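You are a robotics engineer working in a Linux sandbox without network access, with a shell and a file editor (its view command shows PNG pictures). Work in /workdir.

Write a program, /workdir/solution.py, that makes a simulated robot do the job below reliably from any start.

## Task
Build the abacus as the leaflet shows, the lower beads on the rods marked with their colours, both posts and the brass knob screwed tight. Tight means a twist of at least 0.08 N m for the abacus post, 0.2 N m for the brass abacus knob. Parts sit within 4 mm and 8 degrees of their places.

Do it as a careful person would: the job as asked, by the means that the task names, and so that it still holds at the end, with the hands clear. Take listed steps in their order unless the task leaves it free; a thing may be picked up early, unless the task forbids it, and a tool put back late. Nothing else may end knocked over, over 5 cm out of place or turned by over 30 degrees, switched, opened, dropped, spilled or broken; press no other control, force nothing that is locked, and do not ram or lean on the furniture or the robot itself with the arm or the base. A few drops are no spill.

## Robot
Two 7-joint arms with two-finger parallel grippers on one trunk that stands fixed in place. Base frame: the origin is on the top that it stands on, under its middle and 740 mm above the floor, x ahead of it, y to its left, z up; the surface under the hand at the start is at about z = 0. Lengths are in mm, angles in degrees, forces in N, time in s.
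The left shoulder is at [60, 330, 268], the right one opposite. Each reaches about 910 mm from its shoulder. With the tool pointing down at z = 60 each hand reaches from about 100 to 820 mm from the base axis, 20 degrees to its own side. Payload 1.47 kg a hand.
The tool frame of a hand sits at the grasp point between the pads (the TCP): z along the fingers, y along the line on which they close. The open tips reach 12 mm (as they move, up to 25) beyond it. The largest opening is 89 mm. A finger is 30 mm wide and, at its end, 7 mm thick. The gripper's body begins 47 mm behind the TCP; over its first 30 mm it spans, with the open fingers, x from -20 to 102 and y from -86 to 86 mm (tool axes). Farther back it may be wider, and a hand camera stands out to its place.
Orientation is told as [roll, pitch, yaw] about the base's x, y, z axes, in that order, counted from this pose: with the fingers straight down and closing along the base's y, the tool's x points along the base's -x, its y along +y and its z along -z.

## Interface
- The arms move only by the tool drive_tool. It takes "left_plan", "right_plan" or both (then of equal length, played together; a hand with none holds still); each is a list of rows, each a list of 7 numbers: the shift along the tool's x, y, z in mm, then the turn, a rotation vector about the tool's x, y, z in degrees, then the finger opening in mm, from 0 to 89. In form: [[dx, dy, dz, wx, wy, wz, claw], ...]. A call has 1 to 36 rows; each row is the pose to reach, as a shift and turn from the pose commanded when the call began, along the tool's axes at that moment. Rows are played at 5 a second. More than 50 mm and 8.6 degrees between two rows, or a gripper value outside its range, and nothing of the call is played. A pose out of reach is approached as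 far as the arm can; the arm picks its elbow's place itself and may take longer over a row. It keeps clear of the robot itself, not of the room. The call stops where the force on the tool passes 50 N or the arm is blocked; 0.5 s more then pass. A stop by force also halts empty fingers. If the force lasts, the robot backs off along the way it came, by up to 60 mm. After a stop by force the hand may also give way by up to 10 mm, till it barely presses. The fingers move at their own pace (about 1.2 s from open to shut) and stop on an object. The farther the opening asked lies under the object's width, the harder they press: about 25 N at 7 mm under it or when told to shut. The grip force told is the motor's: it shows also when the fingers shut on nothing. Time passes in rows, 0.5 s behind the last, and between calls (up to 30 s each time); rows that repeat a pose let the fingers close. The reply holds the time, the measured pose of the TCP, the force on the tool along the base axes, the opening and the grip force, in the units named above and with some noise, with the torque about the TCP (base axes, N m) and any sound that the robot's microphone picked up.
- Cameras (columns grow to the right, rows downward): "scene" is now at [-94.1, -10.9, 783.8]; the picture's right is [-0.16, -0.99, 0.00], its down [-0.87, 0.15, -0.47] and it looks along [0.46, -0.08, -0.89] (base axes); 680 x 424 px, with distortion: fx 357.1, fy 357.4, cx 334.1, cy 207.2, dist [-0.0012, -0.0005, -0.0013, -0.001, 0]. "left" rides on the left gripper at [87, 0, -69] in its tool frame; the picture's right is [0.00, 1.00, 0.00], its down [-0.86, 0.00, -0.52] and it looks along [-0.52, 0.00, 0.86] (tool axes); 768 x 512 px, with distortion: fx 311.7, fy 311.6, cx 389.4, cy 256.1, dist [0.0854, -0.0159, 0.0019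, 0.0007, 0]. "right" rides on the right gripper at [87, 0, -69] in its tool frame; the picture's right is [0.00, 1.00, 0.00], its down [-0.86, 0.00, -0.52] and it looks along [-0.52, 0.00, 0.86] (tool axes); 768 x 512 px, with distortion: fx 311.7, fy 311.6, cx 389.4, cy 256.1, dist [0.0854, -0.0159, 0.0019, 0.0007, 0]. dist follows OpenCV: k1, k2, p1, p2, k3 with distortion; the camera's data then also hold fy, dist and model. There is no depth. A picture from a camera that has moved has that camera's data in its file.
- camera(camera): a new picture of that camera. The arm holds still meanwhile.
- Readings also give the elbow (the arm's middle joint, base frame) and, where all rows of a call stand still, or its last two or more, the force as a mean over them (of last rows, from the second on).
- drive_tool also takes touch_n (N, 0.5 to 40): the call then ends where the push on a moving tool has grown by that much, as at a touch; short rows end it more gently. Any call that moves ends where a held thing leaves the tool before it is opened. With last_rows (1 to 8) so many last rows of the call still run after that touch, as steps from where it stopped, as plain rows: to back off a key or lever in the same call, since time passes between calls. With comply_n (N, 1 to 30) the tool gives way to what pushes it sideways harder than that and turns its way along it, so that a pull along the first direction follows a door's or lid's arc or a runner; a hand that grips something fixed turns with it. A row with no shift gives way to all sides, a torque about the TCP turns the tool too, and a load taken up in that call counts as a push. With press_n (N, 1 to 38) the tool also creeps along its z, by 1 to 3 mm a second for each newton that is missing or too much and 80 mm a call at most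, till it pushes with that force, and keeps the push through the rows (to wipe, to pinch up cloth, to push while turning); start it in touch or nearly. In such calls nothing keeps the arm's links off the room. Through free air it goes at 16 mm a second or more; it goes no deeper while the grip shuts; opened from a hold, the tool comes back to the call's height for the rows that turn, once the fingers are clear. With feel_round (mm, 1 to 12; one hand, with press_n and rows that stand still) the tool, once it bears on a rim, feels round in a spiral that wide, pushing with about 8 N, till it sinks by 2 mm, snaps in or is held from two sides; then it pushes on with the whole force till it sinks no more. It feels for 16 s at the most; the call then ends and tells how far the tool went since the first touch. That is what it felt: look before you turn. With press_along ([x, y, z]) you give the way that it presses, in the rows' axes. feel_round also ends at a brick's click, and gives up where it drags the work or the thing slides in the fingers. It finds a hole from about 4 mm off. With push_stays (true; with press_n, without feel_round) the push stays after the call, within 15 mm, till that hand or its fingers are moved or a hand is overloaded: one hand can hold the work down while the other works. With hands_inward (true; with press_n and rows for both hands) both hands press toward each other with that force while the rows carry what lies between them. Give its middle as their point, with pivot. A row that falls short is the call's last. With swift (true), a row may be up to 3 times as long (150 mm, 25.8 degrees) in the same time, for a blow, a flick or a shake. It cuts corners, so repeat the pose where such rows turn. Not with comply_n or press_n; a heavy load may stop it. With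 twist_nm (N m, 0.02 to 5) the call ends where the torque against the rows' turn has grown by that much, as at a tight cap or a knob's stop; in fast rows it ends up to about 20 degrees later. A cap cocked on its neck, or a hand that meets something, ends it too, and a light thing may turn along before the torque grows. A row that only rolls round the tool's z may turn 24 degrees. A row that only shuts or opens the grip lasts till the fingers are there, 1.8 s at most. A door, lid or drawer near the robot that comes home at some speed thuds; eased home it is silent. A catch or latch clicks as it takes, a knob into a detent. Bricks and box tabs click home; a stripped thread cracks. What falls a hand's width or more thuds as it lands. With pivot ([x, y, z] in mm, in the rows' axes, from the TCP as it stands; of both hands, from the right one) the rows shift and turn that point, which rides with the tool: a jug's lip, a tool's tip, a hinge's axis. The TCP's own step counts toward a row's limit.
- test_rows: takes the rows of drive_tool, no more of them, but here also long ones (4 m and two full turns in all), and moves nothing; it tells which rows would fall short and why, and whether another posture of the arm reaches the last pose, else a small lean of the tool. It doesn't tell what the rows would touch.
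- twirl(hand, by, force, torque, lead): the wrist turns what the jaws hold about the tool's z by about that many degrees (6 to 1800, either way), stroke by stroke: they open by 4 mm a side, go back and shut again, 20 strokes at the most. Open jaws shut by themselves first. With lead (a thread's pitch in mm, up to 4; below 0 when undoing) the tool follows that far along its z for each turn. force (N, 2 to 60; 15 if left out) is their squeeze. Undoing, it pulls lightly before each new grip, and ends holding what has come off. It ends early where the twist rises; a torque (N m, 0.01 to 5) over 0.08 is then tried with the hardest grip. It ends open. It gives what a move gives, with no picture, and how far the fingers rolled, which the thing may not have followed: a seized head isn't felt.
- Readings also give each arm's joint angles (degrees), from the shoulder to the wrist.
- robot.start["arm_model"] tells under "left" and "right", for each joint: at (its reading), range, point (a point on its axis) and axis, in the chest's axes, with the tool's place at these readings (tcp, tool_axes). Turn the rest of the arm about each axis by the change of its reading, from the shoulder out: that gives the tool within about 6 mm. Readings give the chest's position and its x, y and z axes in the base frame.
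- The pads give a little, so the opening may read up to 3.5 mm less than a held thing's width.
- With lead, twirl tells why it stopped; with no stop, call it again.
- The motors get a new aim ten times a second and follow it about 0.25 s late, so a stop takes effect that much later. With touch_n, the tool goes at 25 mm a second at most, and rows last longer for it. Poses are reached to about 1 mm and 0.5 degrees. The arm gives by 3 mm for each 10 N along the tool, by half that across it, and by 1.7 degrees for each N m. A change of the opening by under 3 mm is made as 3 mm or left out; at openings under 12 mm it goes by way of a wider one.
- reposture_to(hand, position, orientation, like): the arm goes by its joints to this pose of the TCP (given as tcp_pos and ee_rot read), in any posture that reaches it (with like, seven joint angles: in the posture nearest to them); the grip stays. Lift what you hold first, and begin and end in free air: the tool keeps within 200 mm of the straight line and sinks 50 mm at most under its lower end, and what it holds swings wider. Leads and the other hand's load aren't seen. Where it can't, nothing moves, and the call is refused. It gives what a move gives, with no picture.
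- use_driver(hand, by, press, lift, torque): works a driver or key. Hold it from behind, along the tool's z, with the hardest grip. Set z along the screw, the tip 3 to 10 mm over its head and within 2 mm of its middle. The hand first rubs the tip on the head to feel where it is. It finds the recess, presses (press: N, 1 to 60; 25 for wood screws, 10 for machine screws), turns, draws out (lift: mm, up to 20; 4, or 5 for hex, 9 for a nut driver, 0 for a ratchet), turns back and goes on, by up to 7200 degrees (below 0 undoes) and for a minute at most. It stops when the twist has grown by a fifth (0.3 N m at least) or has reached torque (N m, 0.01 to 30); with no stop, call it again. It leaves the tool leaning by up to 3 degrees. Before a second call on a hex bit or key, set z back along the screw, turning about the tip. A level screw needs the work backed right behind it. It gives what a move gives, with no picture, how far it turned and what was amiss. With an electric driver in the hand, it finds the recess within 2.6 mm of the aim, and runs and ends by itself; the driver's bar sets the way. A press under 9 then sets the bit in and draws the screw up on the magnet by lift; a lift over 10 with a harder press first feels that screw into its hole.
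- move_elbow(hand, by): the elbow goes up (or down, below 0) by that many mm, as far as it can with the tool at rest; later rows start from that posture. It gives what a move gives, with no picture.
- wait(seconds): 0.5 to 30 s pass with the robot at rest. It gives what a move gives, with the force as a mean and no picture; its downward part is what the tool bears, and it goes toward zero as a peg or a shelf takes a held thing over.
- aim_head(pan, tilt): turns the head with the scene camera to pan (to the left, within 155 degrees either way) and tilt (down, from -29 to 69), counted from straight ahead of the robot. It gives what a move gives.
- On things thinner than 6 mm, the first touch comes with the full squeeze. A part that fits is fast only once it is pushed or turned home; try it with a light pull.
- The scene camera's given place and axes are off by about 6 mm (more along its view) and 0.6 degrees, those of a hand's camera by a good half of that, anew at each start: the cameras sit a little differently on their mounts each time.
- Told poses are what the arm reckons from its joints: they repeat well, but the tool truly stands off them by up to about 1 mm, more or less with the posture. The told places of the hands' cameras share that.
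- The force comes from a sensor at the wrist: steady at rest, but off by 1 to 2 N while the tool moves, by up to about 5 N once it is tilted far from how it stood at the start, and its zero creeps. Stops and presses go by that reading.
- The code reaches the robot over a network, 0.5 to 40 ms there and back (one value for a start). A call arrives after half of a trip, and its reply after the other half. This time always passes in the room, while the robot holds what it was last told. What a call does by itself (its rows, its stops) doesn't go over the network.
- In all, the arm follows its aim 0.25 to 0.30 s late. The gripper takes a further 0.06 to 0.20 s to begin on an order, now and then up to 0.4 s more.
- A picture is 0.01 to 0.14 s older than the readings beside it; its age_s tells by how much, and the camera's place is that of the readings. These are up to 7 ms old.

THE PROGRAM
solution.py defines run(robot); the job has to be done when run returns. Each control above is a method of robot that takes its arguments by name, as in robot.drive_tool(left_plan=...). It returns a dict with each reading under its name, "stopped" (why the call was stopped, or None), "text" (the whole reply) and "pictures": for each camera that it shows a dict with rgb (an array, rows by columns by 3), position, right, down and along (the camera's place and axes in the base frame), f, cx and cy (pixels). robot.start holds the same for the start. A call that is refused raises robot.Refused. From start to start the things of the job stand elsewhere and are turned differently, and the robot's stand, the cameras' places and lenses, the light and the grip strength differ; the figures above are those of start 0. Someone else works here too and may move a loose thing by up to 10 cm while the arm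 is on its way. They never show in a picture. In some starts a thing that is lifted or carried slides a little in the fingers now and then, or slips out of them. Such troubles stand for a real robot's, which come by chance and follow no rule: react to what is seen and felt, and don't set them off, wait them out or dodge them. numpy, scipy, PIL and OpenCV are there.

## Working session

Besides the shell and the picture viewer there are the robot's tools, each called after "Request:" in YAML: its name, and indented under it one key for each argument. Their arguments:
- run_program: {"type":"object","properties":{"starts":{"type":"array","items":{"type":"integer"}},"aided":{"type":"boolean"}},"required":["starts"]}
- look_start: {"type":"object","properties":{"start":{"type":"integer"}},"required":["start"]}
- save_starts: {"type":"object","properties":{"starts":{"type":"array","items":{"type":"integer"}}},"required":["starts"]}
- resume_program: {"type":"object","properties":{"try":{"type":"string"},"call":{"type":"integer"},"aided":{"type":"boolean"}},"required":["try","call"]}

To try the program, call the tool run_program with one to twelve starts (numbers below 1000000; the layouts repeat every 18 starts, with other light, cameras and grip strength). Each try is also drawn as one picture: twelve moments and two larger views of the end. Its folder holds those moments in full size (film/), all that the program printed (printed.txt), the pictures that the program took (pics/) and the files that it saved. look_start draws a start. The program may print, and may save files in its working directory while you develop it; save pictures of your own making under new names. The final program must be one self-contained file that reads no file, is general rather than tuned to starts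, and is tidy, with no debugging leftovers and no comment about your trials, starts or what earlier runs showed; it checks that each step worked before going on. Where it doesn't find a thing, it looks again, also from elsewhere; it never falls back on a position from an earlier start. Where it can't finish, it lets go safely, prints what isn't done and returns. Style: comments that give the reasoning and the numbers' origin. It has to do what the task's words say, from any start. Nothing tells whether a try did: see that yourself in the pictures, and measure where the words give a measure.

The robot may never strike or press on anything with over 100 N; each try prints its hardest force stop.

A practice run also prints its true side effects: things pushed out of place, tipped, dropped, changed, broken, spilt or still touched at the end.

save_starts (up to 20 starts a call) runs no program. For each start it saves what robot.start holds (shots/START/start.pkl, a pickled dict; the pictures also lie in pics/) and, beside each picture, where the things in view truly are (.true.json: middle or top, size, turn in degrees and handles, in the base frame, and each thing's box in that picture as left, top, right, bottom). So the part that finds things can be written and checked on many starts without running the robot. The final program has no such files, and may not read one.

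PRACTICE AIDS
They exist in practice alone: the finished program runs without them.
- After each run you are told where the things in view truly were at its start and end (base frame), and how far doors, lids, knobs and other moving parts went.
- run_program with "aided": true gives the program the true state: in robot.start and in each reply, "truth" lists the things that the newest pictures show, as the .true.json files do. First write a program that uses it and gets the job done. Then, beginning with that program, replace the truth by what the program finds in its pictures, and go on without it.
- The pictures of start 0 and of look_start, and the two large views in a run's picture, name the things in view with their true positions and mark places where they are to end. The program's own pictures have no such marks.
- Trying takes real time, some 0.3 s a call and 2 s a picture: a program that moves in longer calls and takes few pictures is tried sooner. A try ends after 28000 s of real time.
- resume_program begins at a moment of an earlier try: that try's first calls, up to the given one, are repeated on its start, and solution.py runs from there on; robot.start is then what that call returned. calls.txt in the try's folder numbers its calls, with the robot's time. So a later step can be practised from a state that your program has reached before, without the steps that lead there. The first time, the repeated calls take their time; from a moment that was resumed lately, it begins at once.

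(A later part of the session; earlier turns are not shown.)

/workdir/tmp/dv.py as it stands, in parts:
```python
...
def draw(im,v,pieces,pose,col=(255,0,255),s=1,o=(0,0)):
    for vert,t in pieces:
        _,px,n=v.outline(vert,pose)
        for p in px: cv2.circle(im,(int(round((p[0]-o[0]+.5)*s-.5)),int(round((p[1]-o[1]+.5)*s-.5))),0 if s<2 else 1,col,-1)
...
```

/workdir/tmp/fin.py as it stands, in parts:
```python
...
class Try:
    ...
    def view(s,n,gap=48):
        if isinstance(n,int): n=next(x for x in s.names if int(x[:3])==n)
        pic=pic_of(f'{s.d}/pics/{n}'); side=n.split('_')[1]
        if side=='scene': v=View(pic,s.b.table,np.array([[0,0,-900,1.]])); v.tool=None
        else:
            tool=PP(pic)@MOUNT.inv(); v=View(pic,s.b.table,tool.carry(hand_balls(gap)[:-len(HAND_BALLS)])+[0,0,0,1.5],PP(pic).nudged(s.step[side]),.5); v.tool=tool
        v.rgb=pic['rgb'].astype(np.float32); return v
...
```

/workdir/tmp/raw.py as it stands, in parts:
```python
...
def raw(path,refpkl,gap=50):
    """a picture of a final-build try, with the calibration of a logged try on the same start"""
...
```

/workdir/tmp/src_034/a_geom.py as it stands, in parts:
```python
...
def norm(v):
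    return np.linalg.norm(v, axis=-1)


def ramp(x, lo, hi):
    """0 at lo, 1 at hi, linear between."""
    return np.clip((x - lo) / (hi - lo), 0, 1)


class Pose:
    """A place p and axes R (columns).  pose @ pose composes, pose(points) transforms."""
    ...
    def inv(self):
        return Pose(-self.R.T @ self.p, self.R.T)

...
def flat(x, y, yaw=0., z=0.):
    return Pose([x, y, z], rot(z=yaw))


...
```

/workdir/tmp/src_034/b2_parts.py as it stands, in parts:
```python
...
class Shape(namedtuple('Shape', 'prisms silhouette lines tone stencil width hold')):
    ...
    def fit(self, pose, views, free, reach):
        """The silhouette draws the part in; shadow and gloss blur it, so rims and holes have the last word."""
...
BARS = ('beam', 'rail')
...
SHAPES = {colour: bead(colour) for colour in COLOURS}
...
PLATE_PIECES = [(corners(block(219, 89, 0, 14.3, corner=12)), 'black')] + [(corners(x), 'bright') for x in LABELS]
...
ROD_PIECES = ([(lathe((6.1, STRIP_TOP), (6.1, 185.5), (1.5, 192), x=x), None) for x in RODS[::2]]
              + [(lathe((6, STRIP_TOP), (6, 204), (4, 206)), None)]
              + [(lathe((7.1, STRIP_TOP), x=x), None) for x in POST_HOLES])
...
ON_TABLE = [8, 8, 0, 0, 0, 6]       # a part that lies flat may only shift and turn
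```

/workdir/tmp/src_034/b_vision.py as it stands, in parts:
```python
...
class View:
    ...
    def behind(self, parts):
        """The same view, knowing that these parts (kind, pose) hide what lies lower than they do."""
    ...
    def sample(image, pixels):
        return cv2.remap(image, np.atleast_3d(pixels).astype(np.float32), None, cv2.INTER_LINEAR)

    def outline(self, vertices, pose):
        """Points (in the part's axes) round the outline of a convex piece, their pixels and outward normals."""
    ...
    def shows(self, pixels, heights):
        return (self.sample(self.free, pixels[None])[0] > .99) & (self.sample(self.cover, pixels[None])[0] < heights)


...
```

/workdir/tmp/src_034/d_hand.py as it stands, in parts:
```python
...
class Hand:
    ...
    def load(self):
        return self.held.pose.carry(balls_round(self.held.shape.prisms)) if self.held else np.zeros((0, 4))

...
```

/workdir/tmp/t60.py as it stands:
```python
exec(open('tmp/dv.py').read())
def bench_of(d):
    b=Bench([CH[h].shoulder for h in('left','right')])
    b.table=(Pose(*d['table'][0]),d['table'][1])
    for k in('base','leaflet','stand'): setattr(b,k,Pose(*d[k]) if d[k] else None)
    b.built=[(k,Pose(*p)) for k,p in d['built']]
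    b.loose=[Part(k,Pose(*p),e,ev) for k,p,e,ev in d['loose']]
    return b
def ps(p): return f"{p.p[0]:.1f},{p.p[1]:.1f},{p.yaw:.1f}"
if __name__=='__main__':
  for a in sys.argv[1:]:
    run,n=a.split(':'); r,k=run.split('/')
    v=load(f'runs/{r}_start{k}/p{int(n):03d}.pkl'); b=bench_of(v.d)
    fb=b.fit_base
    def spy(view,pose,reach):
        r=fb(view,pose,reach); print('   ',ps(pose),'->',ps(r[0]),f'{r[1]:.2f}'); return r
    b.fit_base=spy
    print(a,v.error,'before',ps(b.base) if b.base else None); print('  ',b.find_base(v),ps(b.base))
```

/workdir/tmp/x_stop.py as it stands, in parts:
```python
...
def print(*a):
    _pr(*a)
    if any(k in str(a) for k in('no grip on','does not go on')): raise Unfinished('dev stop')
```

View /workdir/tmp/o.png

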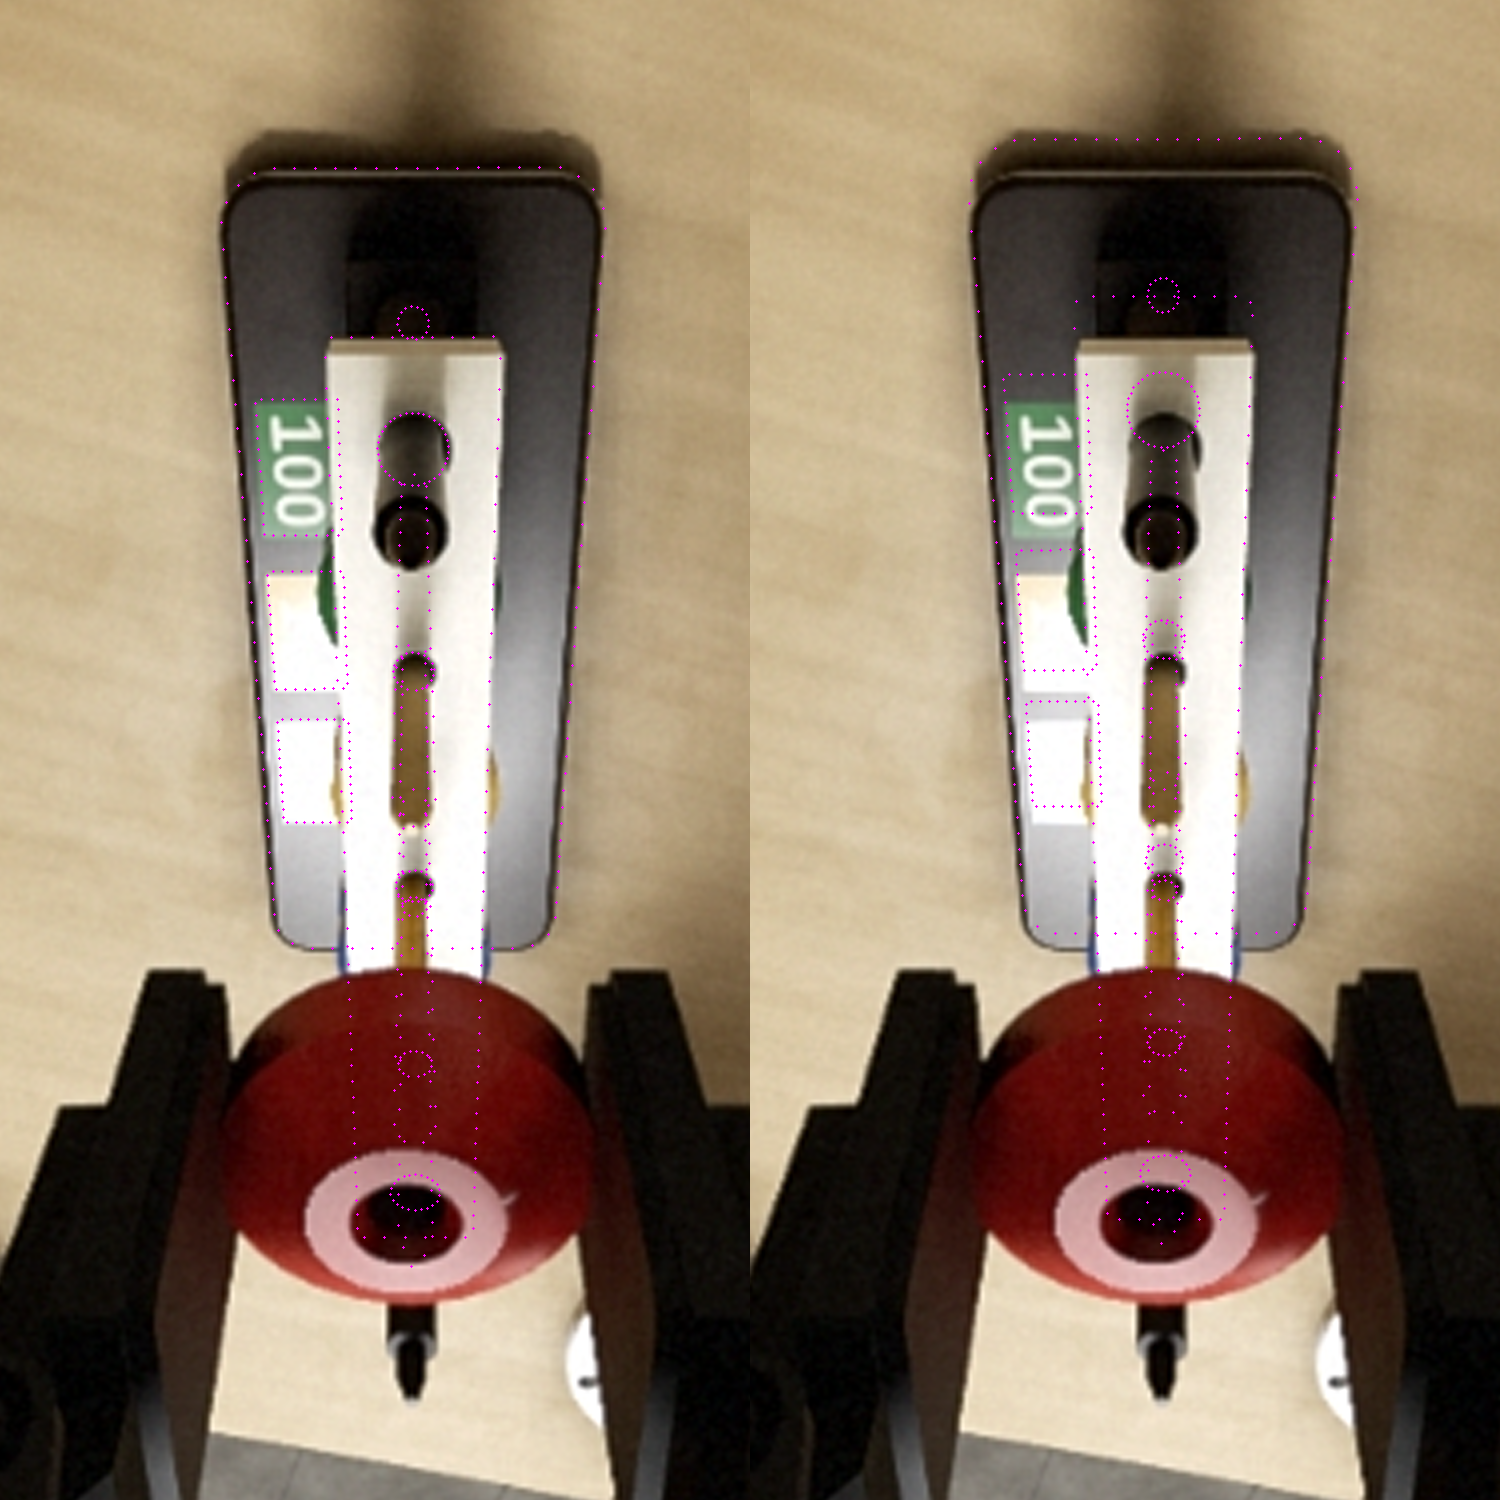

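```bash
cd /workdir && cat > tmp/t103.py <<'P'
exec(open('tmp/raw.py').read())
def prep(f):
    v=load(f); b=bench_of(v.d)
    if v.d['held']:
        k,p=v.d['held']; v=v.behind([(k,v.tool@Pose(*p))])
    return v,b
def crisp(view,pieces,pose,cap=30):
    found,total=0,1e-6
    for vertices,_ in pieces:
        points,pixels,normals=view.outline(vertices,pose)
        if len(points):
            c=view.sample(view.soft,pixels[:,None]+np.arange(-4.5,5,3)[:,None]*normals[:,None])
            steps=norm(np.diff(c,axis=1))
            seen=view.shows(pixels,pose(points)[:,2]+1)
            found+=seen@ramp(steps[:,1]-np.maximum(steps[:,0],steps[:,2]),0,cap); total+=seen.sum()
    return found/total
L=pickle.load(open('tmp/baselist.pkl','rb'))
part=int(sys.argv[1]); out=[]
for o in L[part::2]:
    f,by,n,held,e0,e,_,t=o
    if by!='measure': continue
    v,b=prep(f)
    true=b.base if e0<1.3 and abs((b.base.yaw-t['yaw']+180)%360-180)<1 else flat(*t['centre'][:2],t['yaw'])
    res=[]
    for dx in (0,-6,6,-11,11):
        pose=true@flat(dx,0)
        vv=v.behind((kind, pose @ seat) for kind, seat in b.built)
        bars = [[(seat(piece), None) for piece, _ in SHAPES[kind].lines] for kind, seat in b.built if kind in BARS]
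        al=sum(bars, PLATE_PIECES + ROD_PIECES)
        p,s,_=fit(al,pose,[vv],ON_TABLE,3)
        res.append((*(true.inv()@p).p[:2],s,crisp(vv,al,p),crisp(vv,al,p,60),crisp(vv,al,p,15)))
    out.append((f,n,held,np.array(res)))
pickle.dump(out,open(f'tmp/t103_{part}.pkl','wb'))
P
time (OMP_NUM_THREADS=1 python3 tmp/t103.py 0 & OMP_NUM_THREADS=1 python3 tmp/t103.py 1; wait)
cat > tmp/t104.py <<'P'
import pickle,numpy as np
np.set_printoptions(suppress=True,precision=2,linewidth=200)
O=sum((pickle.load(open(f'tmp/t103_{k}.pkl','rb')) for k in(0,1)),[])
print(len(O))
for col,name in ((2,'support'),(3,'crisp30'),(4,'crisp60'),(5,'crisp15')):
    M=[]
    for f,n,held,r in O:
        good=np.hypot(r[:,0],r[:,1])<2.2
        if good.any() and (~good).any(): M.append((r[good,col].max()/max(r[~good,col].max(),1e-3),f[5:],n,held))
        elif not good.any() and col==2: print('none',f,r[0])
    M.sort(); print(name,len(M),np.percentile([m[0] for m in M],[1,5,25,50])); 
    for m in M[:7]: print('   ',round(m[0],2),*m[1:])
P
python3 tmp/t104.py
```

```text
267
none runs/035_start35/p021.pkl [ 0.03 -2.81  0.71  0.59  0.48  0.63]
support 266 [1.07 1.26 1.58 1.73]
    0.9 035_start22/p128.pkl 15 red
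    0.97 035_start22/p123.pkl 15 red
    1.0 035_start22/p124.pkl 15 red
    1.1 031_start1/p063.pkl 2 green
    1.13 035_start22/p054.pkl 5 green
    1.16 035_start22/p142.pkl 15 red
    1.16 031_start1/p058.pkl 2 green
crisp30 266 [1.19 1.29 1.67 1.88]
    1.04 032_start11/p046.pkl 2 green
    1.06 031_start5/p070.pkl 2 green
    1.15 035_start29/p106.pkl 16 red
    1.21 035_start30/p163.pkl 14 red
    1.25 035_start22/p142.pkl 15 red
    1.25 035_start22/p128.pkl 15 red
    1.25 031_start5/p045.pkl 2 green
crisp60 266 [1.18 1.33 1.72 1.92]
    1.03 032_start11/p046.pkl 2 green
    1.08 031_start5/p070.pkl 2 green
    1.11 035_start29/p106.pkl 16 red
    1.22 035_start30/p163.pkl 14 red
    1.22 035_start33/p124.pkl 14 red
    1.26 035_start22/p142.pkl 15 red
    1.26 031_start1/p042.pkl 2 green
crisp15 266 [1.19 1.27 1.61 1.82]
    1.02 032_start11/p046.pkl 2 green
    1.08 031_start5/p070.pkl 2 green
    1.14 035_start29/p106.pkl 16 red
    1.21 035_start24/p111.pkl 15 red
    1.21 035_start22/p128.pkl 15 red
    1.22 031_start5/p045.pkl 2 green
    1.22 035_start22/p142.pkl 15 red
real	0m32.748s
user	0m45.954s
sys	0m1.436s
```

```bash
cd /workdir && cat >> tmp/t104.py <<'P'
M=[]
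for f,n,held,r in O:
    good=np.hypot(r[:,0],r[:,1])<2.2; s=r[:,2]*r[:,3]
    if good.any() and (~good).any(): M.append((s[good].max()/max(s[~good].max(),1e-3),f[5:],n,held))
M.sort(); print('product'); [print('   ',round(m[0],2),*m[1:]) for m in M[:7]]
P
python3 tmp/t104.py | tail -8; grep -n "PRINT\|mount:\|DROP\|insert:\|clinch\|find_base\|measure:" runs/035_start35/log.txt | cut -c1-170 | head -50
cat > tmp/t102.py <<'P'
exec(open('tmp/raw.py').read())
v=load('runs/035_start35/p021.pkl'); b=bench_of(v.d)
ims=[]
true=b.base
for base in (true,true@flat(0,-2.8)):
    s=2; im=cv2.resize(bgr(v,.6),None,fx=s,fy=s,interpolation=cv2.INTER_CUBIC)
    draw(im,v,PLATE_PIECES+ROD_PIECES,base,(255,0,255),s); ims.append(im[:,300:1250])
cv2.imwrite('tmp/o.png',np.hstack(ims))
for t in v.d['truth']:
    if 'post' in t['name'] or 'base' in t['name']: print(t)
print(ps(true))
P
python3 tmp/t102.py
```

```text
product
    1.13 035_start22/p128.pkl 15 red
    1.27 035_start22/p123.pkl 15 red
    1.39 032_start11/p046.pkl 2 green
    1.4 035_start29/p106.pkl 16 red
    1.4 031_start1/p063.pkl 2 green
    1.42 031_start5/p070.pkl 2 green
    1.44 035_start22/p142.pkl 15 red
10:   11.6 find_base: True [413.2 156.1   0. ][  0.    0.  -83.4] (0.1s)
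21:   29.8 find_base: True [422.7 149.9   0. ][  0.    0.  -83.9] (0.0s)
30:   29.8 find_base: True [420.5 152.2   0. ][  0.    0.  -83.6] (0.0s)
43:   50.2 find_base: True [420.5 152.2   0. ][  0.    0.  -83.6] (0.0s)
98:  105.9 PRINT Trying again: DEV DROP post 0 at [-53.   5.]
123:  133.5 find_base: True [419.8 151.4   0. ][  0.    0.  -83.6] (0.2s)
124:  133.5 measure: True held [ -0.1   0.2 158.6][ 0.  0. -0.] (0.9s)
131:  136.6 find_base: True [420.  151.4   0. ][  0.    0.  -83.6] (0.2s)
132:  136.6 measure: True held [ -0.2   0.4 158.7][ 0.  0. -0.] (0.9s)
194:  198.9 insert: post at [-82.9  -1.2  21.4][   0.    0. -124.] (0.2s)
270:  314.6 PRINT FAIL the post neither gets tight nor comes off pic 22
271:  314.6 PRINT Stopped: the post neither gets tight nor comes off. Not mounted: post, post, green, green, green, green, yellow, yellow, yellow, yellow, blue, blue, blu
{'name': 'toy abacus base', 'centre': [423.0, 152.0, 103.0], 'size': [220.0, 90.0, 206.0], 'yaw': -83.0, 'tilt': 0, 'foot_top_z': [0.0, 206.0]}
422.5,151.7,-83.4
```

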